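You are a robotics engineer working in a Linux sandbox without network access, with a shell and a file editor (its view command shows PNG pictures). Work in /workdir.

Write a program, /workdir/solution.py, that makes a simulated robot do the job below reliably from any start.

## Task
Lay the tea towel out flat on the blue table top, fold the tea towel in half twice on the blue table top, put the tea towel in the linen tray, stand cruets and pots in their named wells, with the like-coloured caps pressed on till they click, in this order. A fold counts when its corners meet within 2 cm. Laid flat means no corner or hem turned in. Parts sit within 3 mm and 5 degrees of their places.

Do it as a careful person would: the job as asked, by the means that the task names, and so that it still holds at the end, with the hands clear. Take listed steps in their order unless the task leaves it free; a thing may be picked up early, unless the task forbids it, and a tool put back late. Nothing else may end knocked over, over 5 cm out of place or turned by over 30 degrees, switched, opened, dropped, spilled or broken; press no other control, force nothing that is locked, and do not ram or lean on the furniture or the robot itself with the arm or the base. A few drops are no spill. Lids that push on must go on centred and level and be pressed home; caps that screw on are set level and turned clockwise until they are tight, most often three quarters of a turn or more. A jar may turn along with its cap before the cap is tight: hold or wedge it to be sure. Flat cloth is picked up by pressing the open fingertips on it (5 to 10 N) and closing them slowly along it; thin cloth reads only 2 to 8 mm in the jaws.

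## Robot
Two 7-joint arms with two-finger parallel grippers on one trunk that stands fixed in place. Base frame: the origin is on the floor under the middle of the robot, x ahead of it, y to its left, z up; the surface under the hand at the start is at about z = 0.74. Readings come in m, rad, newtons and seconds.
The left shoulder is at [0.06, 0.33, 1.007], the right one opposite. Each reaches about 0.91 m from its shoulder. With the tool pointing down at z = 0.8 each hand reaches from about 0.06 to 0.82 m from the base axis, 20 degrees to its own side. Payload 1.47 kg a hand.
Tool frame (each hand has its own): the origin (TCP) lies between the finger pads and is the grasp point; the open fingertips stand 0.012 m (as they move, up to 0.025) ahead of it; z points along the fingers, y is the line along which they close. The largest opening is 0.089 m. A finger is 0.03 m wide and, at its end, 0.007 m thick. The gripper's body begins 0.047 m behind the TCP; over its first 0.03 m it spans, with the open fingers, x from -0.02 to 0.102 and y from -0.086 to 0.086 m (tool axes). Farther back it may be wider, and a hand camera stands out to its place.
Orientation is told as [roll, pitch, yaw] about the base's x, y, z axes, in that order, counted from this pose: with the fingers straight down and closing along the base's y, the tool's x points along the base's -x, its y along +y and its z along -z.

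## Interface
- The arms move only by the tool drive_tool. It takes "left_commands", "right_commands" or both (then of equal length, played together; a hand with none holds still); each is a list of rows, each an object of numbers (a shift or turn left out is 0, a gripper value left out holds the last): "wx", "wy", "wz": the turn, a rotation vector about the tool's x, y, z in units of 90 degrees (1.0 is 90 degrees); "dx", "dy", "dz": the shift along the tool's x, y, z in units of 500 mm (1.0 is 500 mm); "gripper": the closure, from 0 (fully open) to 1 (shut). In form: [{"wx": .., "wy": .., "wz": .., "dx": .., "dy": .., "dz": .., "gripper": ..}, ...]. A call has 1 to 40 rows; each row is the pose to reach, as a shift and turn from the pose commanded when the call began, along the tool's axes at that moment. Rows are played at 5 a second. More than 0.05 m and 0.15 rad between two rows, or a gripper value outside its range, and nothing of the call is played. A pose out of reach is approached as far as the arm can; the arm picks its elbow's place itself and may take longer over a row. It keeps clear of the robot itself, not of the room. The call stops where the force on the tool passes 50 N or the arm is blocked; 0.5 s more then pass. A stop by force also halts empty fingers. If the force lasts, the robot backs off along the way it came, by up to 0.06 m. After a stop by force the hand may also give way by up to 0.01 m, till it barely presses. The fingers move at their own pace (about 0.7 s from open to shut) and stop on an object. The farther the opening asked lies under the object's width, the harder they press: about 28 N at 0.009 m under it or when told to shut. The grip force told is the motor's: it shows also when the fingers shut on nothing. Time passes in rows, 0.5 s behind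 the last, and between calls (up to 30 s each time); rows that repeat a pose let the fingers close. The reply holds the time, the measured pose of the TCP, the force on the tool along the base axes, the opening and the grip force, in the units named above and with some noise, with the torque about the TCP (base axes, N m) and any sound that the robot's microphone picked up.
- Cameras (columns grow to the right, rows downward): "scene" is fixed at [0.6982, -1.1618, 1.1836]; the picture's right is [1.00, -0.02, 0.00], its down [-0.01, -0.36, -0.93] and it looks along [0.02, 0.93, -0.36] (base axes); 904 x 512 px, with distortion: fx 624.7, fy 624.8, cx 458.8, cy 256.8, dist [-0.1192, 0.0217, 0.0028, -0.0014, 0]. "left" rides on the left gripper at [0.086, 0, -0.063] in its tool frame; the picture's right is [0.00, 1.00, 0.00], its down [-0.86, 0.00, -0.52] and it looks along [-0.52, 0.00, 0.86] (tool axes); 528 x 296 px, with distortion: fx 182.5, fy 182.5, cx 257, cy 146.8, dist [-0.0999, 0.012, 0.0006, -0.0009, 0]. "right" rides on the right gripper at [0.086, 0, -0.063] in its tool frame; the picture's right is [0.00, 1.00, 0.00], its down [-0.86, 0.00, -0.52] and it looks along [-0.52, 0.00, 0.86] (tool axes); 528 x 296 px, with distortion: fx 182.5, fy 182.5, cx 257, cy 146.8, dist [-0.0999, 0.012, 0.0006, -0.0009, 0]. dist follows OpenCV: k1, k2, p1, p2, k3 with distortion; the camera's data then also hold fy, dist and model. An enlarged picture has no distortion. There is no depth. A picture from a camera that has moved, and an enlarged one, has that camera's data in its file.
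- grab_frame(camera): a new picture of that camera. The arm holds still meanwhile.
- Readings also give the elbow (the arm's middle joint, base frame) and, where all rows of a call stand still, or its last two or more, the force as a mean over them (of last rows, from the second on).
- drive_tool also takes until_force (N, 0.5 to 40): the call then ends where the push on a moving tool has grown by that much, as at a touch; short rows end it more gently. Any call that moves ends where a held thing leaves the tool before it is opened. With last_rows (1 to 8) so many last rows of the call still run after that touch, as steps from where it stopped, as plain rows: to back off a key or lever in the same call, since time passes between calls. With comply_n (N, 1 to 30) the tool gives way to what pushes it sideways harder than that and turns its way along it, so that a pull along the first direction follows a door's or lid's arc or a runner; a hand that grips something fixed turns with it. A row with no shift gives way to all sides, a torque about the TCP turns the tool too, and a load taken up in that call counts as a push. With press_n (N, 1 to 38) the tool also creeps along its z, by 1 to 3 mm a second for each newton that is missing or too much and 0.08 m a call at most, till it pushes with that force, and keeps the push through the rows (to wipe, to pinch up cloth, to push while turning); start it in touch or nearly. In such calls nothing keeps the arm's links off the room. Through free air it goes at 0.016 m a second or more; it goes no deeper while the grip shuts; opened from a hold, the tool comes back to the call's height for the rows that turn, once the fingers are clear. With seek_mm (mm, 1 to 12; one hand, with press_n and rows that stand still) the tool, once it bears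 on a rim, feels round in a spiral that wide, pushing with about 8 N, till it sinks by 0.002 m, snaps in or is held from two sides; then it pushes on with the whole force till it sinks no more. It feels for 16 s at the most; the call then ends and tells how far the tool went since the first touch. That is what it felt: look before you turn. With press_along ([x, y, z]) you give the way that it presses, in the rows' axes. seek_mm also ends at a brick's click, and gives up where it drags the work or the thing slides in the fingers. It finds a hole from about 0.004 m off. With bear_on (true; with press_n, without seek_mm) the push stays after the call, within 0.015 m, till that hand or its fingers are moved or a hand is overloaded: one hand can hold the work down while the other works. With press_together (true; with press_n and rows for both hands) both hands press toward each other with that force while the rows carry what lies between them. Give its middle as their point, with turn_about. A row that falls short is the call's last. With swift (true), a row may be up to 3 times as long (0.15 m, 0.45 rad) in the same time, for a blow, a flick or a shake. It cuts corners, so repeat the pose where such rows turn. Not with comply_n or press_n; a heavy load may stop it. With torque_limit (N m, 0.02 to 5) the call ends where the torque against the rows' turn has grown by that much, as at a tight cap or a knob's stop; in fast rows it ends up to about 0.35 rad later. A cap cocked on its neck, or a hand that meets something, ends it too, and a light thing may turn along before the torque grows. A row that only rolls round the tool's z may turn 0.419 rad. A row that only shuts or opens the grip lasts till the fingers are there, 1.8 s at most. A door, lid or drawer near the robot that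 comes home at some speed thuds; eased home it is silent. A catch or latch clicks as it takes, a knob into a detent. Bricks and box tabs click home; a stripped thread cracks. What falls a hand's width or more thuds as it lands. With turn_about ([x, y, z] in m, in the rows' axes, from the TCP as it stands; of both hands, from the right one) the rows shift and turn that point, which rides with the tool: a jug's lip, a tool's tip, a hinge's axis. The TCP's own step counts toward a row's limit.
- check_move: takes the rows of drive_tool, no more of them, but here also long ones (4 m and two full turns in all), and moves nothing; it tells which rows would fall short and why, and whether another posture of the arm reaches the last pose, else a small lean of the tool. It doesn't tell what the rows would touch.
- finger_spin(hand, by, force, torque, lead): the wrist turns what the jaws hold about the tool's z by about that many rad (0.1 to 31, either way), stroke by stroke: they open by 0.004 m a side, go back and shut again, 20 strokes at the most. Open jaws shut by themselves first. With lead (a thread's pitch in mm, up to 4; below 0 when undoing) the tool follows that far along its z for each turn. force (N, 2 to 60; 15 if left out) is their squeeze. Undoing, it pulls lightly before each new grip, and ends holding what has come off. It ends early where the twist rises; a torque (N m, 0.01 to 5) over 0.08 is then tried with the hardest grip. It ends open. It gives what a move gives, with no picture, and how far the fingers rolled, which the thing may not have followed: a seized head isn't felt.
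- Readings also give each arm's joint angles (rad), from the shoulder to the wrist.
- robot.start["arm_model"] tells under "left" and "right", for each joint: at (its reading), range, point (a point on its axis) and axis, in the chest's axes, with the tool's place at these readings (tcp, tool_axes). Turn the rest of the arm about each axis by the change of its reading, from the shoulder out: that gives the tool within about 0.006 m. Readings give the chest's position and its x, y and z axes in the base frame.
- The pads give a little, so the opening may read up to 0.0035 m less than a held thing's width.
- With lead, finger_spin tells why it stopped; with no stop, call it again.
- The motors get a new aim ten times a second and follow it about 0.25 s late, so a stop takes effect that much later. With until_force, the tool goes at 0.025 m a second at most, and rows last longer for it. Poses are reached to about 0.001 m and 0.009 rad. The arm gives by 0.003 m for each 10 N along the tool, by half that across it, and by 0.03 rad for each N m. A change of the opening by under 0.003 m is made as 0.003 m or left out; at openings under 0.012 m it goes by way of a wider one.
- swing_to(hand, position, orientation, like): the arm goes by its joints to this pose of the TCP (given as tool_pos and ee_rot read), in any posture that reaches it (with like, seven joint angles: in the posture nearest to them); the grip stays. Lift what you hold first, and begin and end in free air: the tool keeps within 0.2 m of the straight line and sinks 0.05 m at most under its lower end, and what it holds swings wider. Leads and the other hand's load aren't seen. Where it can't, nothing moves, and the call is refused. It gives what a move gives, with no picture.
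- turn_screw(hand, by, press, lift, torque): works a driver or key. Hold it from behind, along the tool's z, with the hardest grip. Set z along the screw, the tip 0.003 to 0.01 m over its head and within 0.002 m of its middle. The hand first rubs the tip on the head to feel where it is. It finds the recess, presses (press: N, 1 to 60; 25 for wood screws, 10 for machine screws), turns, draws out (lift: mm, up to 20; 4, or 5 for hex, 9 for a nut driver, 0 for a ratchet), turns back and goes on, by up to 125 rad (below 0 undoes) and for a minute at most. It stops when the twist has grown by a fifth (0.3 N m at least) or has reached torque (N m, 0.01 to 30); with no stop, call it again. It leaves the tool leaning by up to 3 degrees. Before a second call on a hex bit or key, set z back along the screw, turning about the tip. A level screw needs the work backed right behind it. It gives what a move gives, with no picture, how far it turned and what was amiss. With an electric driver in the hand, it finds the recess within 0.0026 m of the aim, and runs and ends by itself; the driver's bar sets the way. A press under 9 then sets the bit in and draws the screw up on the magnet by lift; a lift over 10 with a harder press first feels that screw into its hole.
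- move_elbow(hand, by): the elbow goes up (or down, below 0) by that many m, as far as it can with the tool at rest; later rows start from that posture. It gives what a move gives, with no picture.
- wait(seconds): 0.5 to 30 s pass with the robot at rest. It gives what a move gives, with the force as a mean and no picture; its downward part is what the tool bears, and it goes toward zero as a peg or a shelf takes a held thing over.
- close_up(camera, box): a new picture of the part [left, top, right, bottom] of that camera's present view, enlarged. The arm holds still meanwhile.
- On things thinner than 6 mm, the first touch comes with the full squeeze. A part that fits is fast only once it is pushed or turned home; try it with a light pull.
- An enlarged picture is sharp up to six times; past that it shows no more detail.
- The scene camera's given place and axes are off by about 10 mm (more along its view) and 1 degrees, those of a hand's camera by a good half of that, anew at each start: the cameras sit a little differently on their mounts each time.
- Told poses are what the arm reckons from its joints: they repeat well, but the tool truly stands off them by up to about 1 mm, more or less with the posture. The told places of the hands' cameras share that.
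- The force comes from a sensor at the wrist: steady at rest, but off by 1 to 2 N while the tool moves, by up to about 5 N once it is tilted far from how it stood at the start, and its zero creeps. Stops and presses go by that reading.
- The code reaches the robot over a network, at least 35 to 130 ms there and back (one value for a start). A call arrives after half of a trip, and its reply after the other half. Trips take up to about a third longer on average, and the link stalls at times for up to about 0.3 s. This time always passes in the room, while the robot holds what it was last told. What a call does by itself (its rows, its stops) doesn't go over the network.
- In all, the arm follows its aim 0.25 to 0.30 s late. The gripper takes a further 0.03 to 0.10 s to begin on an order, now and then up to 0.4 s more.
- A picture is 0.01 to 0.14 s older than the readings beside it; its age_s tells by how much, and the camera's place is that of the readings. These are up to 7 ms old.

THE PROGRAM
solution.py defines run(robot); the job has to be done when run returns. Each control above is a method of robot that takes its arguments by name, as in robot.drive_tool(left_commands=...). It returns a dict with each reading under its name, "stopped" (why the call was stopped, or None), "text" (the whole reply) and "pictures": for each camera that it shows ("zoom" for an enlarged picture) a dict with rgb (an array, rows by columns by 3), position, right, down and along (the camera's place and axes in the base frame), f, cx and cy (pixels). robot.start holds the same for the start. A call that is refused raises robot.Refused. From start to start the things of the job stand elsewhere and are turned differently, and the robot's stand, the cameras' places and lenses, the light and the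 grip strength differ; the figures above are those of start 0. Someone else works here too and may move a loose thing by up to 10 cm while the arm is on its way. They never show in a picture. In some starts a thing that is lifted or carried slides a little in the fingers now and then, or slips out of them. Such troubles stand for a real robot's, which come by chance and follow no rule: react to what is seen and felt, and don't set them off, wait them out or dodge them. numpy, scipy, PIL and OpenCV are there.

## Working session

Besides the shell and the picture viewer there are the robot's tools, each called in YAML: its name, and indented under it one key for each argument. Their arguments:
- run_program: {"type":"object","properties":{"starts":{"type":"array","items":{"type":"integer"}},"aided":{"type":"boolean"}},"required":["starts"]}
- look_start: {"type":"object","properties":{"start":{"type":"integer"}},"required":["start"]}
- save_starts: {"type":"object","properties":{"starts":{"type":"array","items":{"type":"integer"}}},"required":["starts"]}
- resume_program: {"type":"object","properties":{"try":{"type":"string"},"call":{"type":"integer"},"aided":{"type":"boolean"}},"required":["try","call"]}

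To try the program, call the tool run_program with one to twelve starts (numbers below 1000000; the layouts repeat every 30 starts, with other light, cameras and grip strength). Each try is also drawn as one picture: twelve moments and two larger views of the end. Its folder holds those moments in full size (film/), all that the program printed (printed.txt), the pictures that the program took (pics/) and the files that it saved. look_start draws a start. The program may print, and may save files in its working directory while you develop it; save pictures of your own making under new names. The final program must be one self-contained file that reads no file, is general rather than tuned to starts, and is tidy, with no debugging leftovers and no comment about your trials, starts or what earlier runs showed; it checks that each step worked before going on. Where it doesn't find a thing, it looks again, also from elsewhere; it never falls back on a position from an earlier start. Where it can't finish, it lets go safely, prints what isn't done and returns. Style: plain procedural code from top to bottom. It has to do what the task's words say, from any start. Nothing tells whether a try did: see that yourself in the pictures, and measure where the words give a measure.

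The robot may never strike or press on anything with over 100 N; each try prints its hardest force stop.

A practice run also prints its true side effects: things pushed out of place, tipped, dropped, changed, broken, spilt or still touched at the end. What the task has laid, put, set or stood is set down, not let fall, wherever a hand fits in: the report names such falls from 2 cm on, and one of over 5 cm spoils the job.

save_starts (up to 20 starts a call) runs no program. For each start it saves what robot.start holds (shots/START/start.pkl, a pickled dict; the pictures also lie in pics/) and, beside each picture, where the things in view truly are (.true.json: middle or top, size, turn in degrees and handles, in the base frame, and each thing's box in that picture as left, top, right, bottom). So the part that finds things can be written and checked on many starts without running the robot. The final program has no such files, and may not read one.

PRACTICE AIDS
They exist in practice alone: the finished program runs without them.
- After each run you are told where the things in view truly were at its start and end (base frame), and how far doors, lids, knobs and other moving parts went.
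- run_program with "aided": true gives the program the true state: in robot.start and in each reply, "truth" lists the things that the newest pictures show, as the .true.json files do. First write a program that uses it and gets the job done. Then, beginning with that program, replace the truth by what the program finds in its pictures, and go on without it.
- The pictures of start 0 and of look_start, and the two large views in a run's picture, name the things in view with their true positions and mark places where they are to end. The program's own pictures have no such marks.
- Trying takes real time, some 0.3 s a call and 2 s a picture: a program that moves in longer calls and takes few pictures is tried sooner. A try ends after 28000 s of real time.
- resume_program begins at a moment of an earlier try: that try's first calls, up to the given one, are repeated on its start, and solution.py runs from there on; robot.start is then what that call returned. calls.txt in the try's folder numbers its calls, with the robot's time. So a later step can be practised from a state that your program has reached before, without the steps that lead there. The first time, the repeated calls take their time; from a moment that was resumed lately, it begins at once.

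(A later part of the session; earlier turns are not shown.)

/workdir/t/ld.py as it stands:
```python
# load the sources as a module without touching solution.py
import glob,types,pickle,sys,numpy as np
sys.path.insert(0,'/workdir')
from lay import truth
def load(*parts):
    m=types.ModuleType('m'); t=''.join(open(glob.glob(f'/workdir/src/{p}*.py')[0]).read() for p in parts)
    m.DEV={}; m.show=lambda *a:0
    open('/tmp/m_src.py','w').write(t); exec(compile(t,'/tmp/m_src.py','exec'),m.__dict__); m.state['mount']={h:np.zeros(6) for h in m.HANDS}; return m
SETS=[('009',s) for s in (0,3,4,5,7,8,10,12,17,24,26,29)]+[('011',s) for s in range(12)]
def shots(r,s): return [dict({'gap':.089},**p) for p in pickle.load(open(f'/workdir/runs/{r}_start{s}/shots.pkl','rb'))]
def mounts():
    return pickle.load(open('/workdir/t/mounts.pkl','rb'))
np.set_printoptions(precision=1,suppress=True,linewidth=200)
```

View /workdir/v.png

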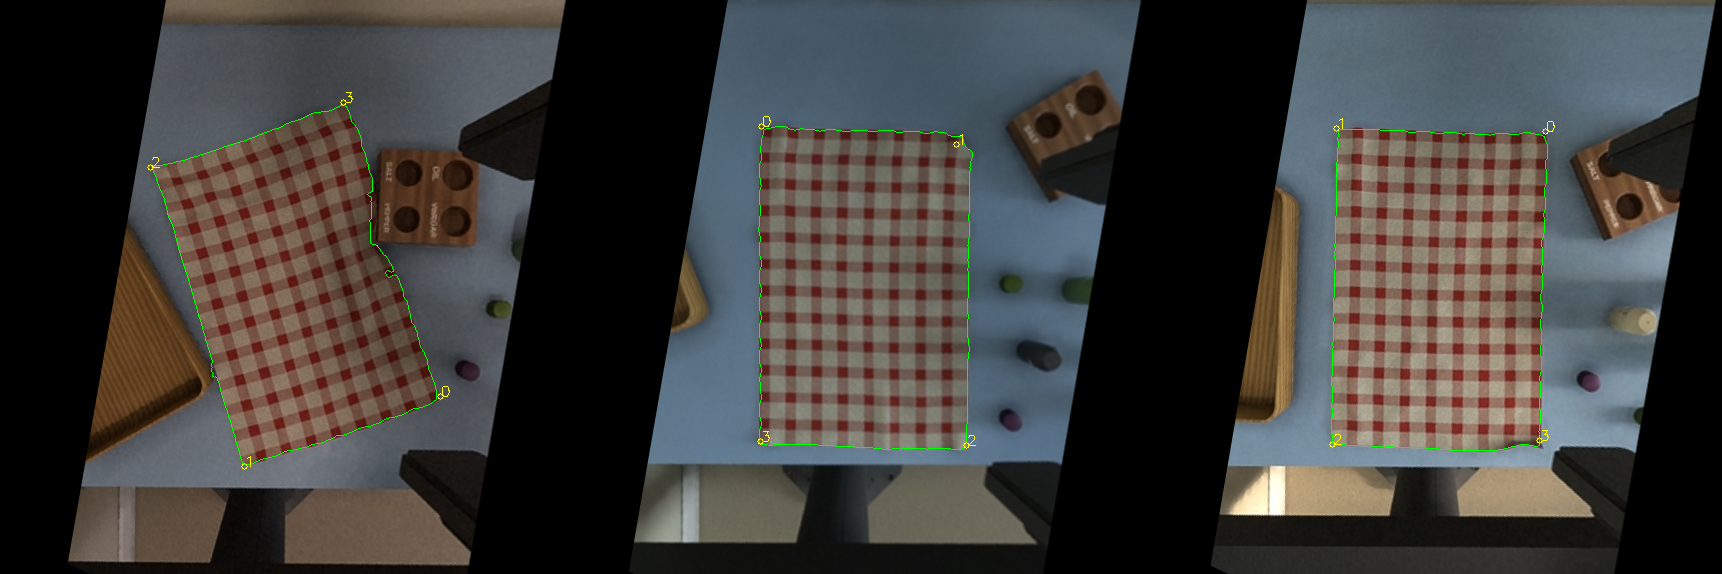

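```bash
cd /workdir && python3 t/flatq.py 068 070 071 | sed 's/_start/ /; s/\/[a-z]* / /' | cut -c1-190; grep -hE "^(STAGE|The towel|Beginning|Stopped|FIT)" runs/06*_start89/log.txt | cut -c1-120
```

```text
071 11 154 gaps [7 9 7 4] dev 11 quad [3 9 3 3] flaw [0.6 1.  0.9 0.5] true [ 2 18  6  2] z [ 1 21  1  1] 0.99
071 96 139 gaps [ 8 10  8  2] dev 7 quad [3 5 4 2] flaw [0.9 0.9 0.9 0.9] true [4 7 6 5] z [3 5 1 1] 0.99
071 93 187 gaps [ 8 10  9  7] dev 9 quad [5 6 3 4] flaw [0.4 0.6 0.9 0.6] true [2 4 6 4] z [1 3 1 1] 0.99
071 99 153 gaps [11  6 10  7] dev 8 quad [4 3 3 6] flaw [0.4 0.7 0.9 0.7] true [3 7 8 5] z [1 4 1 1] 1.0
071 94 130 gaps [ 4 11  7  5] dev 7 quad [2 6 6 1] flaw [0.9 0.9 1.  0.6] true [2 2 4 1] z [4 1 1 1] 0.99
068 81 270 gaps [11 11  7  8] dev 11 quad [6 4 2 1] flaw [1.  0.6 0.4 0.6] true [6 3 3 5] z [1 3 3 4] 0.98
068 83 205 gaps [10  7 11  7] dev 8 quad [2 5 6 4] flaw [0.4 0.9 0.9 0.7] true [5 2 3 6] z [1 2 1 1] 1.0
070 88 250 gaps [11 11 11  9] dev 11 quad [5 6 5 2] flaw [0.9 0.6 0.8 0.9] true [6 2 5 7] z [1 1 4 6] 0.97
070 95 336 gaps [11  9 10  9] dev 12 quad [3 4 1 5] flaw [0.4 0.7 1.4 0.6] true [2 1 6 5] z [2 2 1 1] 0.97
070 74 158 gaps [ 6 11  7 11] dev 9 quad [3 3 4 1] flaw [0.6 0.6 1.  0.6] true [4 2 1 3] z [3 5 1 1] 0.99
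070 77 171 gaps [12  6  9  8] dev 12 quad [2 4 3 4] flaw [0.5 0.6 0.9 0.6] true [8 1 4 5] z [3 3 1 1] 0.99
068 71 184 gaps [12  6 10 11] dev 9 quad [3 3 5 3] flaw [0.7 0.7 0.9 0.7] true [1 6 5 1] z [1 4 1 1] 0.98
068 72 220 gaps [12 12 12 10] dev 10 quad [5 5 3 5] flaw [0.6 0.6 1.  0.6] true [4 7 5 6] z [1 1 1 1] 0.98
068 82 227 gaps [ 9 11  8 12] dev 11 quad [3 6 3 3] flaw [1.1 0.8 0.7 0.6] true [ 5 10  9  3] z [3 1 1 1] 0.98
068 70 168 gaps [11  4 12  7] dev 10 quad [5 1 4 4] flaw [0.5 0.7 1.4 0.8] true [4 5 4 3] z [1 6 3 1] 0.99
071 92 125 gaps [ 2 12  4  6] dev 8 quad [2 5 5 1] flaw [0.7 0.8 0.9 0.6] true [4 4 3 2] z [8 4 1 2] 0.99
068 82 420 gaps [ 9 12  5 12] dev 10 quad [4 5 3 2] flaw [1.  0.9 0.6 1.1] true [ 5 11 10  4] z [1 1 1 3] 0.98
070 86 172 gaps [12  7 11  9] dev 10 quad [4 3 4 4] flaw [0.6 0.9 1.  0.7] true [3 3 3 1] z [1 4 1 1] 0.97
071 91 111 gaps [ 9 12  9  9] dev 10 quad [5 5 5 2] flaw [0.7 0.9 1.4 0.8] true [ 3  9 11  7] z [2 1 2 1] 1.0
068 73 177 gaps [11  9  8 13] dev 12 quad [5 5 9 1] flaw [0.9 1.1 0.7 0.9] true [4 1 8 6] z [1 1 1 6] 0.98
068 84 125 gaps [13  7 10 10] dev 12 quad [2 6 6 1] flaw [0.5 0.9 1.1 0.6] true [1 7 6 5] z [1 2 1 1] 0.99
070 11 341 gaps [11  9  7 13] dev 11 quad [3 5 4 4] flaw [1.2 0.5 0.7 1.5] true [4 4 7 5] z [1 2 8 2] 0.97
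068 81 173 gaps [11  9 13  9] dev 11 quad [5 4 5 3] flaw [0.5 0.7 0.9 0.7] true [4 3 4 3] z [1 3 1 1] 0.95
068 70 250 gaps [13  6  7  6] dev 10 quad [6 4 5 2] flaw [1.1 0.7 0.7 0.8] true [3 2 5 3] z [1 2 3 2] 0.99
068 80 166 gaps [12  9 13  8] dev 11 quad [4 4 4 3] flaw [0.7 1.  1.  0.6] true [5 4 8 8] z [1 1 1 1] 0.99
070 11 186 gaps [ 8  8 13  8] dev 10 quad [1 2 3 6] flaw [0.6 0.7 0.9 0.4] true [2 6 6 5] z [6 8 1 1] 0.98
070 11 172 gaps [10 12  9 13] dev 14 quad [ 4  5 10  0] flaw [0.8 0.9 1.  0.8] true [ 3  5 12  9] z [1 1 1 5] 0.99
070 10 190 gaps [13 10  8  9] dev 9 quad [8 5 5 2] flaw [1.2 0.6 0.9 0.6] true [15  2  2  2] z [13  1  1  5] 0.98
071 98 169 gaps [ 8  7 13  5] dev 10 quad [3 5 8 1] flaw [0.5 1.  0.9 0.9] true [3 8 1 5] z [2 2 1 1] 0.98
068 76 153 gaps [14  7  9  8] dev 12 quad [2 9 1 2] flaw [0.6 0.4 1.3 1.3] true [1 6 2 3] z [1 1 5 1] 0.98
070 87 153 gaps [14  4 11  8] dev 12 quad [1 5 4 6] flaw [0.6 0.6 0.9 0.5] true [1 4 3 6] z [5 1 1 1] 0.99
068 73 349 gaps [15 12  8 12] dev 15 quad [3 9 7 1] flaw [1.  1.  1.2 0.7] true [8 2 6 4] z [12  3  1  1] 0.98
070 10 188 gaps [11  7 15  7] dev 11 quad [3 3 3 4] flaw [0.5 0.7 1.  0.7] true [1 5 6 1] z [5 5 1 1] 0.98
071 11 206 gaps [ 8 15  6  9] dev 31 quad [4 5 1 3] flaw [0.6 0.8 1.1 0.9] true [2 9 3 8] z [ 1  1  1 10] 0.95
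070 11 155 gaps [13 11 15  8] dev 12 quad [ 2  7 10  1] flaw [0.5 0.6 1.2 0.6] true [3 5 8 4] z [2 1 1 1] 0.98
070 88 154 gaps [11  9 16 11] dev 13 quad [3 4 5 6] flaw [0.3 1.1 1.4 0.7] true [2 8 8 6] z [1 8 1 1] 0.96
071 10 167 gaps [ 6  5 17  5] dev 12 quad [ 0  5 13  7] flaw [0.7 0.6 2.1 1.1] true [ 3  6 27  4] z [9 1 1 1] 0.98
068 79 200 gaps [14 14 14 17] dev 17 quad [ 3  6 10  1] flaw [1.2 0.9 1.1 1. ] true [3 4 4 8] z [4 2 1 5] 0.96
070 75 258 gaps [11 12 13 18] dev 14 quad [4 2 7 2] flaw [0.5 0.7 1.3 0.7] true [3 6 9 7] z [1 9 2 1] 0.97
068 85 175 gaps [10 18 13  6] dev 15 quad [ 4 14  5  0] flaw [0.4 1.7 1.4 0.9] true [3 6 9 5] z [ 1 11  2  1] 0.98
068 85 407 gaps [12 22 13  9] dev 17 quad [ 7 16  2  3] flaw [0.7 3.1 1.3 0.6] true [ 4 25  7  3] z [ 1 15  1  1] 0.98
068 85 305 gaps [15 13 11 25] dev 18 quad [ 4  4 10  5] flaw [1.  0.7 0.9 1.4] true [ 2  1  8 18] z [ 4  1  1 11] 0.95
STAGE flatten
Beginning the towel again: the left hand did not get where it was sent.
Beginning the towel again: stopped in row 3 (right hand): the force on the tool passed its limit at 50 N (the readings a
Beginning the towel again: swing_to was refused (it found no way there; nothing moved).
STAGE flatten
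Beginning the towel again: the right hand has lost the towel.
Stopped: late.
```

```bash
cd /workdir && wc -l src/*.py && cat src/40_cloth.py
```

```text
   294 src/10_core.py
   103 src/20_see.py
   303 src/30_find.py
   101 src/35_survey.py
   512 src/40_cloth.py
   242 src/45_fold.py
   410 src/50_items.py
    33 src/60_run.py
    70 src/80_dev.py
    55 src/90_exp.py
    20 src/91_res.py
    17 src/93_slip.py
    16 src/94_probe.py
  2176 total
# ---------------------------------------------------------------- the towel: seeing it

TOWEL_LENGTH, TOWEL_WIDTH = 0.477, 0.317
STRIPE_PITCH, STRIPE_OFF_MIDDLE = 0.04, 0.0083
CLOTH_CELL = 0.0015


def bay(along, across, height=0.0):
    """A point of the place kept for the towel, counted from the middle of its near hem."""
    return spot(state["bay"], along, across, height)


def towel_outline(picture, centre, radius):
    """The outline of the red and cream cloth on the table, as points in their order round it."""
    colours, seen, grid = flatten(picture, tints(picture), centre, radius, CLOTH_CELL, 0.002)
    red, blue, light = np.moveaxis(colours, -1, 0)
    cloth = seen & (red - blue > 0.25) & (red > 0.1) & (blue < -0.1) & (blue > -0.36 - 0.1 * np.maximum(red - 0.5, 0))
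    cloth &= (light > -0.75) | (red > 0.3)
    cloth &= on_table(grid, 0.002) & (clear_of(grid, state["stand"], STAND_SIZE) > 0.004)
    checks = cloth & (red > 0.65)
    labels, count = ndimage.label(tidy(cloth, 2))
    shares = ndimage.sum(checks, labels, range(1, count + 1))
    if count == 0 or shares.max() < 100:
        raise Trouble("the towel is not in view")
    mask = (labels == 1 + np.argmax(shares)).astype(np.uint8)
    contour = max(cv2.findContours(mask, cv2.RETR_EXTERNAL, cv2.CHAIN_APPROX_NONE)[0], key=len)[:, 0]
    show(picture, centre, radius, contour)  #dev
    return grid[contour[:, 1], contour[:, 0]]


def see_towel(hand, centre, radius, height, azimuth=None):
    fly({hand: view_pose(hand, centre, height, azimuth)})
    return towel_outline(enlargement(hand, ring(centre, radius)), centre, radius + 0.1)


def corner_toward(outline, azimuth):
    """The outline's farthest point in a direction, the way it points, and its flaw, which is under 1 for a flat, square corner."""
    index = int(np.argmax(outline @ heading(azimuth)))
    tip, sides = outline[index], []
    for way in (1, -1):
        walk = np.roll(outline, -index, axis=0)[::way]
        reach = np.linalg.norm(walk - tip, axis=1)
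        sides.append(walk[np.argmax(reach > min(0.012, reach.max() / 4)):np.argmax(reach >= min(0.06, reach.max())) + 1])
    ways = np.array([unit(side[-1] - side[0]) for side in sides])
    normals = ways[:, ::-1] * [-1, 1]
    offsets = [side @ normal for side, normal in zip(sides, normals)]
    apex = np.linalg.lstsq(normals, [offset.mean() for offset in offsets], rcond=None)[0]
    flaw = max(abs(ways[0] @ ways[1] + 0.02) / 0.13, max(map(np.ptp, offsets)) / 0.0045,
               np.linalg.norm(outline - apex, axis=1).min() / 0.0065)
    print("CORNER", tip, round(bearing(-ways.sum(axis=0))), round(math.degrees(math.acos(np.clip(ways[0] @ ways[1], -1, 1)))), round(1000 * max(map(np.ptp, offsets)), 1), round(1000 * np.linalg.norm(outline - apex, axis=1).min(), 1), round(flaw, 2))  #dev
    return tip, bearing(-ways.sum(axis=0)), flaw


def quad_of(outline):
    """Near left, near right, far right and far left corner of the straight sides that best fit an outline."""
    yaw = state["bay"][1] + wrap(cv2.minAreaRect(outline.astype(np.float32))[2] - state["bay"][1], 90)
    rough = [outline[np.argmax(outline @ heading(yaw + angle))] for angle in (135, -135, -45, 45)]
    lines = []
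    for a, b in zip(rough, np.roll(rough, -1, axis=0)):
        along, off = local(outline, (a, bearing(b - a))).T
        side = outline[(np.abs(along / (distance(a, b) + 1e-6) - 0.5) < 0.45) & (np.abs(off) < 0.04)]
        if len(side) < 20:
            raise Trouble("the towel does not lie square")
        lines.append(cv2.fitLine(side.astype(np.float32), cv2.DIST_L1, 0, 1e-4, 1e-3).ravel())
    return np.array([one[2:] + one[:2] * np.linalg.lstsq(np.stack([one[:2], -two[:2]], axis=1), two[2:] - one[2:], rcond=None)[0][0]
                     for one, two in zip(np.roll(lines, 1, axis=0), lines)])


def place_of(quad):
    """The middle and heading of a quadrilateral, and its size along and across that heading."""
    along, across = quad[2] + quad[3] - quad[0] - quad[1], quad[0] + quad[3] - quad[1] - quad[2]
    return (quad.mean(axis=0), bearing(along + [across[1], -across[0]])), np.linalg.norm([along, across], axis=1) / 2


def confirm(outline, size, excess, slack, failure):
    """Make sure that no side of an outline is `excess` longer than that of a rectangle, and that it keeps within `slack` of it."""
    place, measured = place_of(quad_of(outline))
    if (measured[0] > measured[1]) != (size[0] > size[1]):
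        place, measured = (place[0], place[1] + 90), measured[::-1]
    points = local(outline, place)
    sides = np.array([[np.ptp(points[way * points[:, 1 - axis] > measured[1 - axis] / 2 - 0.05, axis]) for axis in (0, 1)] for way in (1, -1)])
    gaps = np.linalg.norm(outline[:, None] - rectangle(place[0], size, place[1]), axis=-1).min(axis=0)
    print("FIT", np.round(measured * 1000), np.round(sides.T.ravel() * 1000), np.round(gaps * 1000), np.round(np.percentile(clear_of(outline, place, size), [0, 100]) * 1000)); mismatch()  #dev
    if np.any(sides > np.add(size, excess)) or max(*gaps, *np.abs(clear_of(outline, place, size))) > slack:
        raise Trouble(failure)


def confirm_flat(outline, bluntness):
    confirm(outline, (TOWEL_LENGTH, TOWEL_WIDTH), 0.025, 0.024, "the towel does not lie flat")
    if np.linalg.norm(outline[:, None] - quad_of(outline), axis=-1).min(axis=0).max() > bluntness:
        raise Trouble("a corner of the towel is turned in")


def stripe_from(point, yaw):
    """How far on from a point, in this direction, the last overhead picture shows the middle of the nearest red stripe."""
    picture, steps = state["overhead"], np.arange(-40, 40) / 40 * STRIPE_PITCH
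    patch = np.array([[spot((point[:2], yaw), along, across, 0.001) for across in steps[20:60:2]] for along in steps])
    redness = sample(picture, tints(picture), patch)[0][..., 0].mean(axis=1)
    return np.angle(redness @ np.exp(2j * np.pi * steps / STRIPE_PITCH)) / (2 * np.pi) * STRIPE_PITCH


def middle_line(outline, span):
    """The middle and heading of the flat towel, for two pinches `span` apart; its stripes tell them better than its outline."""
    left, right = [np.mean([corner_toward(outline, state["bay"][1] + angle * SIDE[hand])[0] for angle in (45, 135)], axis=0)
                   for hand in HANDS]
    yaw = bearing(left - right) - 90
    points = np.array([spot(((left + right) / 2, yaw), 0, SIDE[hand] * span / 2)[:2] for hand in HANDS])
    stripes = np.array([stripe_from(point, yaw) for point in points])
    shifts = stripes - math.copysign(STRIPE_OFF_MIDDLE, max(stripes, key=abs))
    print("STRIPE", np.round(1000 * stripes, 1))  #dev
    left, right = points + np.outer(shifts * (np.abs(shifts) < 0.012), heading(yaw))
    return (left + right) / 2, bearing(left - right) - 90


def measure_front(picture, aside):
    """Correct the place of the table's front edge by a picture from overhead."""
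    front = state["table"][0][0]
    colours, seen, grid = flatten(picture, tints(picture), (front, aside), 0.25, CLOTH_CELL)
    strip = np.abs(grid[:, 0, 0] - front) < 0.025
    top = (seen & (np.abs(colours[..., 1] - colours[..., 0]) < 0.2) & (colours[..., 2] > -0.5))[strip]
    depths = top.sum(axis=0)[top[:5].all(axis=0) & seen[strip].all(axis=0)]
    if len(depths) > 20:
        state["table"][0][0] = grid[strip, 0, 0].max() - (np.median(depths) - 0.5) * CLOTH_CELL
    print("FRONT", len(depths), state["table"][0][0])  #dev


def look_down_on(centre, radius):
    """The towel's outline from overhead, with the left hand out of the picture."""
    for hand in HANDS:
        rest(hand)
    fly({"right": view_pose("right", centre, 1.4 * radius, 80)}, gap=FULL_GAP)
    picture = state["overhead"] = enlargement("right", ring(centre, radius))
    DEV.setdefault("shots", []).append(dict(picture, truth=DEV["truth"], tag="top", blue=state["blue"], bay=state["bay"], table=state["table"], mount=state["mount"], n=DEV["n"]))  #dev
    print("LOOK", np.round(in_bay(np.array(towel()["own_corners"])) * 1000).astype(int).tolist(), towel()["lies_open"])  #dev
    measure_front(picture, centre[1])
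    return towel_outline(picture, centre, radius + 0.1)


# ---------------------------------------------------------------- the towel: handling it

def holds_cloth(hand):
    return 0.0009 < gap_of(hand) < 0.02


def check_holds(*hands):
    for hand in hands:
        if not holds_cloth(hand):
            raise Trouble(f"the {hand} hand has lost the towel")


def squeeze(hands, gap, lift=0.0):
    """Ask for an opening, in rows that stir the hand a little so that they do not wait for the fingers."""
    play({hand: [(raised(pose_of(hand), lift + 0.0001 * (1 + i % 2)), gap if i or not lift else None) for i in range(4)]
          for hand in hands})


def touch_pose(hand, point, azimuth, height=0.0):
    """The pose with both fingertips equally high over a point of the table or the tray."""
    pose = tip_pose(hand, above(point, floor_at(point) + height), azimuth, level=True)
    return raised(pose, 0.015 * abs(pose[1][2, 0]))


def straight_down(hands):
    """The way down in the axes of these tools, which stand with level fingertips."""
    return unit(-sum(pose_of(hand)[1][2] * [1, 0, 1] for hand in hands)).tolist()


def pinch(grasps, gap, force):
    """Gather the cloth between the fingertips, each hand at its (point, azimuth); gives the hands that missed."""
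    if not all(on_table(point, 0.01) for point, _ in grasps.values()):
        raise Trouble("the towel is not on the table")
    fly({hand: touch_pose(hand, *grasp, 0.05) for hand, grasp in grasps.items()}, gap=gap)
    poses = {hand: touch_pose(hand, *grasp, 0.003) for hand, grasp in grasps.items()}
    travel({hand: [pose] for hand, pose in poses.items()}, step=0.025)
    shares = [0] * 3 + list(np.linspace(0, 1, round(gap / 0.005) + 1)[1:]) + [1] * 2
    for _ in range(3):
        reply = play({hand: [((np.append(position[:2], pose_of(hand)[0][2]) + 0.0001 * (1 + i % 2) * axes[:, 0], axes),
                              gap + share * (0.002 - gap)) for i, share in enumerate(shares)] for hand, (position, axes) in poses.items()},
                     press_n=force, press_along=straight_down(grasps))
        if not reply["stopped"]:
            break
        shares = [share for share in shares if share == 1 or gap + share * (0.002 - gap) < min(map(gap_of, grasps))]
    print("TORQUE", [(state["reading"][hand + "_ft_torque"], np.round((pose_of(hand)[0] - poses[hand][0]) * 1000, 1)) for hand in grasps])  #dev
    squeeze(list(grasps), 0.0, 0.003)
    set_gap(list(grasps), 0.0)
    return [hand for hand in grasps if not holds_cloth(hand)]


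def let_go(hands, height=SAFE_HEIGHT):
    set_gap(hands, 0.05)
    rise(hands, height)


def open_ahead(hands, drift, gap):
    """Let go while drifting on, so that the finger on the cloth's side does not push it back."""
    play({hand: [((pose_of(hand)[0] + share * np.append(drift, 0), pose_of(hand)[1]), gap) for share in (0.01, 0.3, 0.6, 0.8, 1)]
          for hand in hands})
    rise(hands, 0.2)


def corner_grasp(hand, corner, gap):
    """The point and azimuth for taking a corner with the jaws closing along one of its hems."""
    azimuth = wrap(corner[1] - 45 * SIDE[hand])
    point = corner[0] - 0.018 * heading(azimuth) - (0.005 + gap / 2) * heading(azimuth + 90 * SIDE[hand])
    return point, azimuth if abs(azimuth) < 140 else wrap(azimuth + 180)


def within_reach(hand, corner):
    pose = touch_pose(hand, *corner_grasp(hand, corner, 0.05))
    return not too_far(hand, pose, 0.62) and room_for(pose[0] + hand_points(0.05) @ pose[1].T, []) > 0.002


def pinch_corners(corners, gap=0.04):
    """Take hold of a corner with each of these hands; gives the hands that missed."""
    missed = pinch({hand: corner_grasp(hand, corner, gap) for hand, corner in corners.items()}, gap, 5)
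    if missed:
        let_go(missed)
    return missed


def take_corner(hand, centre, azimuths, gap, flaw=np.inf):
    """Take the first corner in reach of those that lie farthest in these directions; false if its flaw is too great."""
    for attempt in range(4):
        outline = see_towel(hand, centre, 0.22, 0.34)
        corner = max((corner_toward(outline, azimuth) for azimuth in azimuths), key=lambda corner: within_reach(hand, corner))
        if corner[2] > flaw:
            return False
        if not pinch_corners({hand: corner}, gap + 0.006 * attempt):
            return True
        centre = corner[0]
    raise Trouble("the towel's corner could not be pinched")


def pull_taut(longest):
    """Move the hands apart till the cloth between them pulls; gives its length, or 0 where a hand has lost it."""
    line = tip_of("left") - tip_of("right")
    slack = longest - np.linalg.norm(line)
    if slack > 0:
        travel({hand: [(pose_of(hand)[0] + SIDE[hand] * unit(line) * slack / 2, pose_of(hand)[1])] for hand in HANDS}, until_force=2.0)
    print("span", np.linalg.norm(tip_of("left") - tip_of("right")), [gap_of(hand) for hand in HANDS])  #dev
    return np.linalg.norm(tip_of("left") - tip_of("right")) * all(map(holds_cloth, HANDS))


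def trail(span, stations, azimuths=None, place=None, **options):
    """Lead both hands, `span` apart across the bay, through stations (along, height)."""
    carry({hand: [(spot(place or state["bay"], along, SIDE[hand] * span / 2, height), azimuths[hand] if azimuths else azimuth_of(hand))
                  for along, height in stations] for hand in HANDS}, **options)
    check_holds(*HANDS)


def along_bay(ahead):
    """How far along the bay its middle line is this far ahead of the robot."""
    return (ahead - state["bay"][0][0]) / heading(state["bay"][1])[0]


def hook(hand):
    """Where the hand holds the towel up for the other one."""
    return np.array([0.52, 0.09 * SIDE[hand], 1.52])


def pointing(toward, tilt):
    """Tool axes with the fingers raised toward an azimuth and the camera underneath."""
    return lean(tilt, toward) @ attitude(toward + 180)


def side_view(hand, point, offset):
    """The pose from which the camera looks level at a point, from `offset` degrees off the arm's own direction."""
    toward = -90 * SIDE[hand]
    axes = pointing(toward + offset / 2, 90 - CAMERA_PITCH)
    return point - 0.28 * np.append(heading(toward + offset), 0) - axes @ CAMERA_IN_TOOL, axes


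def hanging_cloth(picture):
    """Where a level view shows the towel's stripes against the walls, and where their dark red crossings."""
    colours = log_colours(picture["rgb"])
    colours -= np.median(colours[90:190, 140:380].reshape(-1, 3), axis=0)
    red, blue = colours[..., 0], colours[..., 1]
    reddish = (red > 0.07) & (blue > -0.07 - 0.1 * red) & (blue < 0.2)
    stripes = tidy(reddish & (red + 0.7 * blue > 0.13), 1)
    labels, count = ndimage.label(cv2.dilate(stripes.astype(np.uint8), disc(5)))
    stripes &= ndimage.maximum(np.indices(labels.shape)[0], labels, range(count + 1))[labels] > 140
    stripes = ndimage.binary_dilation(stripes, iterations=14, mask=reddish & (red + 0.7 * blue > 0.08))
    return cv2.dilate(cv2.morphologyEx(stripes.astype(np.uint8), cv2.MORPH_CLOSE, disc(12)), disc(2)), stripes & (red > 0.55)


def lowest_point(pictures, plumb):
    """The lowest point near a plumb line that is cloth in all the pictures, or None.

    A pale corner hardly shows against the wall, so it is taken to reach a little lower than its stripes."""
    steps = np.arange(-0.15, 0.151, 0.004)
    points = np.stack(np.meshgrid(plumb[0] + steps, plumb[1] + steps, np.arange(0.9, 1.36, 0.004)), axis=-1).reshape(-1, 3)
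    masks = [hanging_cloth(picture) for picture in pictures]
    for picture, (cloth, _) in zip(pictures, masks):
        pixels = np.round(project(picture, points)).astype(int)
        seen = np.all((pixels >= 0) & (pixels < cloth.shape[::-1]), axis=1)
        points = points[seen][cloth[pixels[seen, 1], pixels[seen, 0]] > 0]
    if len(points) < 50:
        return None
    low = np.sort(points[:, 2])[3]
    tip = np.append(np.median(points[points[:, 2] < low + 0.015, :2], axis=0), low)
    for picture, (_, crossings) in zip(pictures, masks):
        if np.any(np.linalg.norm(np.argwhere(crossings)[:, ::-1] - project(picture, tip), axis=1) < 6):
            return tip
    return tip - [0, 0, 0.016]


def find_lowest_corner(holder):
    """Look at the hanging towel from the side, lower it to a handy height and look again."""
    hand, plumb = OTHER[holder], hook(holder)

    def look(point, offsets):
        pictures = []
        for offset in offsets:
            travel({hand: [side_view(hand, point, offset * SIDE[hand])]})
            pictures.append(snapshot(hand))
        DEV.setdefault("shots", []).extend(dict(p, truth=DEV["truth"], plumb=plumb) for p in pictures)  #dev
        return lowest_point(pictures, plumb)

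    corner = look(np.append(plumb[:2], 1.14), (-32, 16))
    corner = np.append(plumb[:2], 1.3) if corner is None else corner
    if corner[2] > 1.05:
        carry({holder: [(plumb - [0, 0, corner[2] - 1.02], azimuth_of(holder))]})
    corner = look(np.array([np.clip(corner[0], 0.47, 0.54), np.clip(corner[1], plumb[1] - 0.03, plumb[1] + 0.03), 1.035]), (18, -7, -33))
    if corner is None or corner[2] > tip_of(holder)[2] - 0.17:
        raise Trouble("the towel does not hang free")
    true = min(next(t for t in DEV["truth"] if t["name"] == "tea towel")["own_corners"], key=lambda c: c[2])  #dev
    print("LOW", corner - true, "true", np.array(true) - plumb)  #dev
    return corner


def take_lowest_corner(holder, depth):
    """Hang the towel from one hand and take this much of its lowest corner with the other; gives the length between them, or 0."""
    taker = OTHER[holder]
    spin = {hand: 90 * SIDE[hand] for hand in HANDS}
    carry({holder: [(above(tip_of(holder), max(0.2, tip_of(holder)[2] - TABLE_Z)), azimuth_of(holder)), (hook(holder), spin[holder])],
           taker: [(np.array([0.45, 0.28 * SIDE[taker], 1.15]), spin[taker])]})
    check_holds(holder)
    corner = find_lowest_corner(holder)
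    axes = pointing(-spin[taker], 85)
    grasp = corner + depth * UP
    travel({taker: [(grasp - 0.11 * axes[:, 2], axes), (grasp, axes)]}, gap=FULL_GAP)
    squeeze([taker], 0.0042)
    set_gap([taker], 0)
    if not holds_cloth(taker):
        set_gap([taker], FULL_GAP)
        travel({taker: [(grasp - 0.11 * axes[:, 2], axes)]})
        return 0.0
    length = np.linalg.norm(tip_of("left") - tip_of("right"))
    travel({hand: [tip_pose(hand, bay(0.15, SIDE[hand] * (length - 0.01) / 2, 0.45), spin[hand])] for hand in HANDS})
    return pull_taut(0.62)


def hang_from(holder, span):
    """Leave the towel hanging from just one of the hands."""
    loose = OTHER[holder]
    if span:
        carry({holder: [(hook(holder), 90 * SIDE[holder])],
               loose: [(hook(holder) + [0, 0.45 * span * SIDE[loose], -0.7 * span], 90 * SIDE[loose])]})
    set_gap([loose], FULL_GAP)


def take_opposite_corners(holder, keep=False):
    """Take the lowest corner, and pass the towel on by it unless the holder is to keep it, till a diagonal is held."""
    misses = 0
    for _ in range(6):
        span = take_lowest_corner(holder, 0.016 + 0.008 * misses)
        if span > (0.48 if keep else 0.51):
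            return span
        misses = 0 if span else misses + 1
        if holds_cloth(OTHER[holder]) and not keep:
            holder = OTHER[holder]
        check_holds(holder)
        hang_from(holder, span)
    raise Trouble("the towel's opposite corners were not found")


def take_free_corners(span):
    """Lay the two corners that hang from a held diagonal on the table, and take these in turn; gives the hands that hold."""
    trail(span - 0.025, [(0.0, 0.33), (0.2, 0.17), (0.3, 0.11)], step=0.035)
    trail(0.3, [(0.35, 0.04)])
    let_go(HANDS, 0.2)
    outline = see_towel("right", bay(0.15, 0), 0.26, 0.38, 0)
    corners = {hand: corner_toward(outline, state["bay"][1] + 150 * SIDE[hand]) for hand in HANDS}
    corners = {hand: corner for hand, corner in corners.items() if corner[2] < 1.6 and abs(wrap(corner[1] - 170 * SIDE[hand])) < 45}
    if len(corners) == 2 and corners["left"][0][1] - corners["right"][0][1] < 0.17:
        del corners["left" if state["bay"][0][1] > 0 else "right"]
    if list(corners) == ["left"]:
        rest("right")
    missed = pinch_corners(corners) if corners else []
    return [hand for hand in corners if hand not in missed]


def take_short_side(holders):
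    """From a diagonal with a cleanly held end, lay the free corners down and take that end's neighbour with the other hand."""
    yaw = state["bay"][1]
    keeper = max(holders, key=lambda hand: -SIDE[hand] * state["bay"][0][1])
    changer, side = OTHER[keeper], SIDE[keeper]
    for attempt in range(3):
        azimuths = {hand: yaw + (45 if hand in holders else 90) * SIDE[hand] for hand in HANDS}
        span = 0.0
        if len(holders) == 2:
            trail(0.44, [(0.15, 0.45)], azimuths)
            span = pull_taut(0.6)
            if span < 0.48:
                hang_from(keeper, span)
        if span < 0.48:
            span = take_opposite_corners(keeper, keep=True)
        trail(span - 0.025, [(0.38, 0.33), (0.18, 0.17), (0.08, 0.11)], azimuths, step=0.035)
        carry({changer: [(bay(0.12, -0.16 * side, 0.04), azimuths[changer])]})
        let_go([changer], 0.2)
        if take_corner(changer, bay(0.24, 0.08 * side), [yaw + 30 * side], 0.04, 1.8 + 0.5 * attempt):
            return
        holders = [keeper]
    raise Trouble("the towel's next corner does not lie free")


def unpinch(span, along):
    """Land each corner moving inward, so that its flap trails outward, wipe the pinches out with opening jaws, and draw the slack out."""
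    def pose(hand, outward, height, ahead=0.0):
        return touch_pose(hand, bay(along + ahead, SIDE[hand] * (span / 2 + outward)), state["bay"][1], height)

    landing = ((0.01, 0.016), (-0.004, 0.007), (-0.02, 0.003))
    travel({"left": [pose("left", 0.02, 0.03)] + [pose("left", *station) for station in landing],
            "right": [pose("right", outward, 0.03) for outward in (-0.02, -0.01, 0.004, 0.02)]}, step=0.01)
    travel({"right": [pose("right", *station) for station in landing]}, step=0.01)
    peek(bay(along, 0), 60)  #dev
    wipe = [(outward, 0, None) for outward in [-0.02] * 4 + list(np.linspace(-0.015, 0.003, 4))]
    wipe += [(0.003 + gap / 2, 0, gap) for gap in np.linspace(0.008, 0.044, 8)]
    wipe += [(0.025, ahead, 0.044) for ahead in (0, 0.005, 0.011, 0.017, 0.022, 0.025, 0.025)]
    play({hand: [(pose(hand, outward, 0.003 + 0.0001 * (i % 2), ahead), gap) for i, (outward, ahead, gap) in enumerate(wipe)]
          for hand in HANDS}, press_n=3, press_along=straight_down(HANDS))
    peek(bay(along, 0), 60)  #dev
    rise(HANDS, 0.2)


def lay_out():
    """Hang the towel by its short side before the table and draw it over the edge into the bay."""
    azimuths = {hand: state["bay"][1] for hand in HANDS}
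    trail(0.21, [(0.1, 0.52)], azimuths)
    span = pull_taut(0.32) - 0.006
    if not 0.19 < span < 0.29:
        raise Trouble("the hands do not hold a short side of the towel")
    edge = along_bay(state["table"][0][0])
    trail(span, [(edge - 0.06, 0.52), (edge - 0.06, 0.36)], azimuths)
    trail(span, [(0.15, 0.2), (0.36, 0.06), (0.415, 0.035)], azimuths, step=0.03)
    unpinch(span, 0.43)


def put_down():
    """Lay whatever the hands hold of the towel in the bay, and clear them away."""
    holders = [hand for hand in HANDS if holds_cloth(hand)]
    for hand in sorted(HANDS, key=lambda hand: -tip_of(hand)[2]):
        if hand not in holders:
            set_gap([hand], FULL_GAP)
            rest(hand)
    if holders:
        apart = min(0.11, np.linalg.norm(tip_of(holders[0]) - tip_of(holders[-1])) / 2)
        stations = (0.1, 0.56), (min(0.33, along_bay(0.7)), 0.04)
        carry({hand: [(above(tip_of(hand), max(0.3, tip_of(hand)[2] - TABLE_Z)), azimuth_of(hand))]
               + [(bay(along, apart * SIDE[hand], height), azimuth_of(hand)) for along, height in stations]
               for hand in holders})
        let_go(holders)
    for hand in holders:
        rest(hand)


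def find_towel():
    """The towel's outline, wherever on the table or in the tray it lies."""
    for hand, centre in (("right", bay(0.2, 0)), ("left", state["tray"][0] - [0, 0.1]), ("right", bay(0.2, -0.25))):
        rest(OTHER[hand])
        try:
            return see_towel(hand, centre, 0.3, 0.45)
        except Trouble:
            continue
    raise Trouble("the towel is not to be seen")


def draw_into_bay(outline):
    """Pinch the towel well inside its outline and clear of the tray's rim, and lay it in the bay."""
    points = table_points(0.01, 0.03)
    depths = [cv2.pointPolygonTest(outline.astype(np.float32), tuple(point), True) for point in points]
    point = points[np.argmax(np.minimum(depths, np.abs(clear_of(points, state["tray"], TRAY_SIZE)) - 0.04))]
    hand = "left" if point[1] > 0 else "right"
    rest(OTHER[hand])
    pinch({hand: (point, 0)}, 0.05, 8)
    put_down()


def regain_towel(packed):
    """Lay the towel down, and move it if it is a packet or lies far out, over an edge or against something; gives its outline."""
    put_down()
    for _ in range(4):
        outline = find_towel()
        room = min(clear_of(outline, state["tray"], TRAY_SIZE).min(), clear_of(outline, state["stand"], STAND_SIZE).min() - 0.007)
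        if not packed and on_table(outline, 0.012).all() and room > 0 and outline[:, 0].min() < 0.62:
            break
        draw_into_bay(outline)
        packed = False
    return outline


def spread_towel(hand, outline):
    """Take the towel as it lies and lay it out in the bay."""
    rest(OTHER[hand])
    take_corner(hand, outline.mean(axis=0), [azimuth * SIDE[hand] for azimuth in (120, 150, 180, 90)], 0.05)
    holders = take_free_corners(take_opposite_corners(hand))
    if not holders:
        raise Trouble("no corner of the towel lies free")
    take_short_side(holders)
    lay_out()
```

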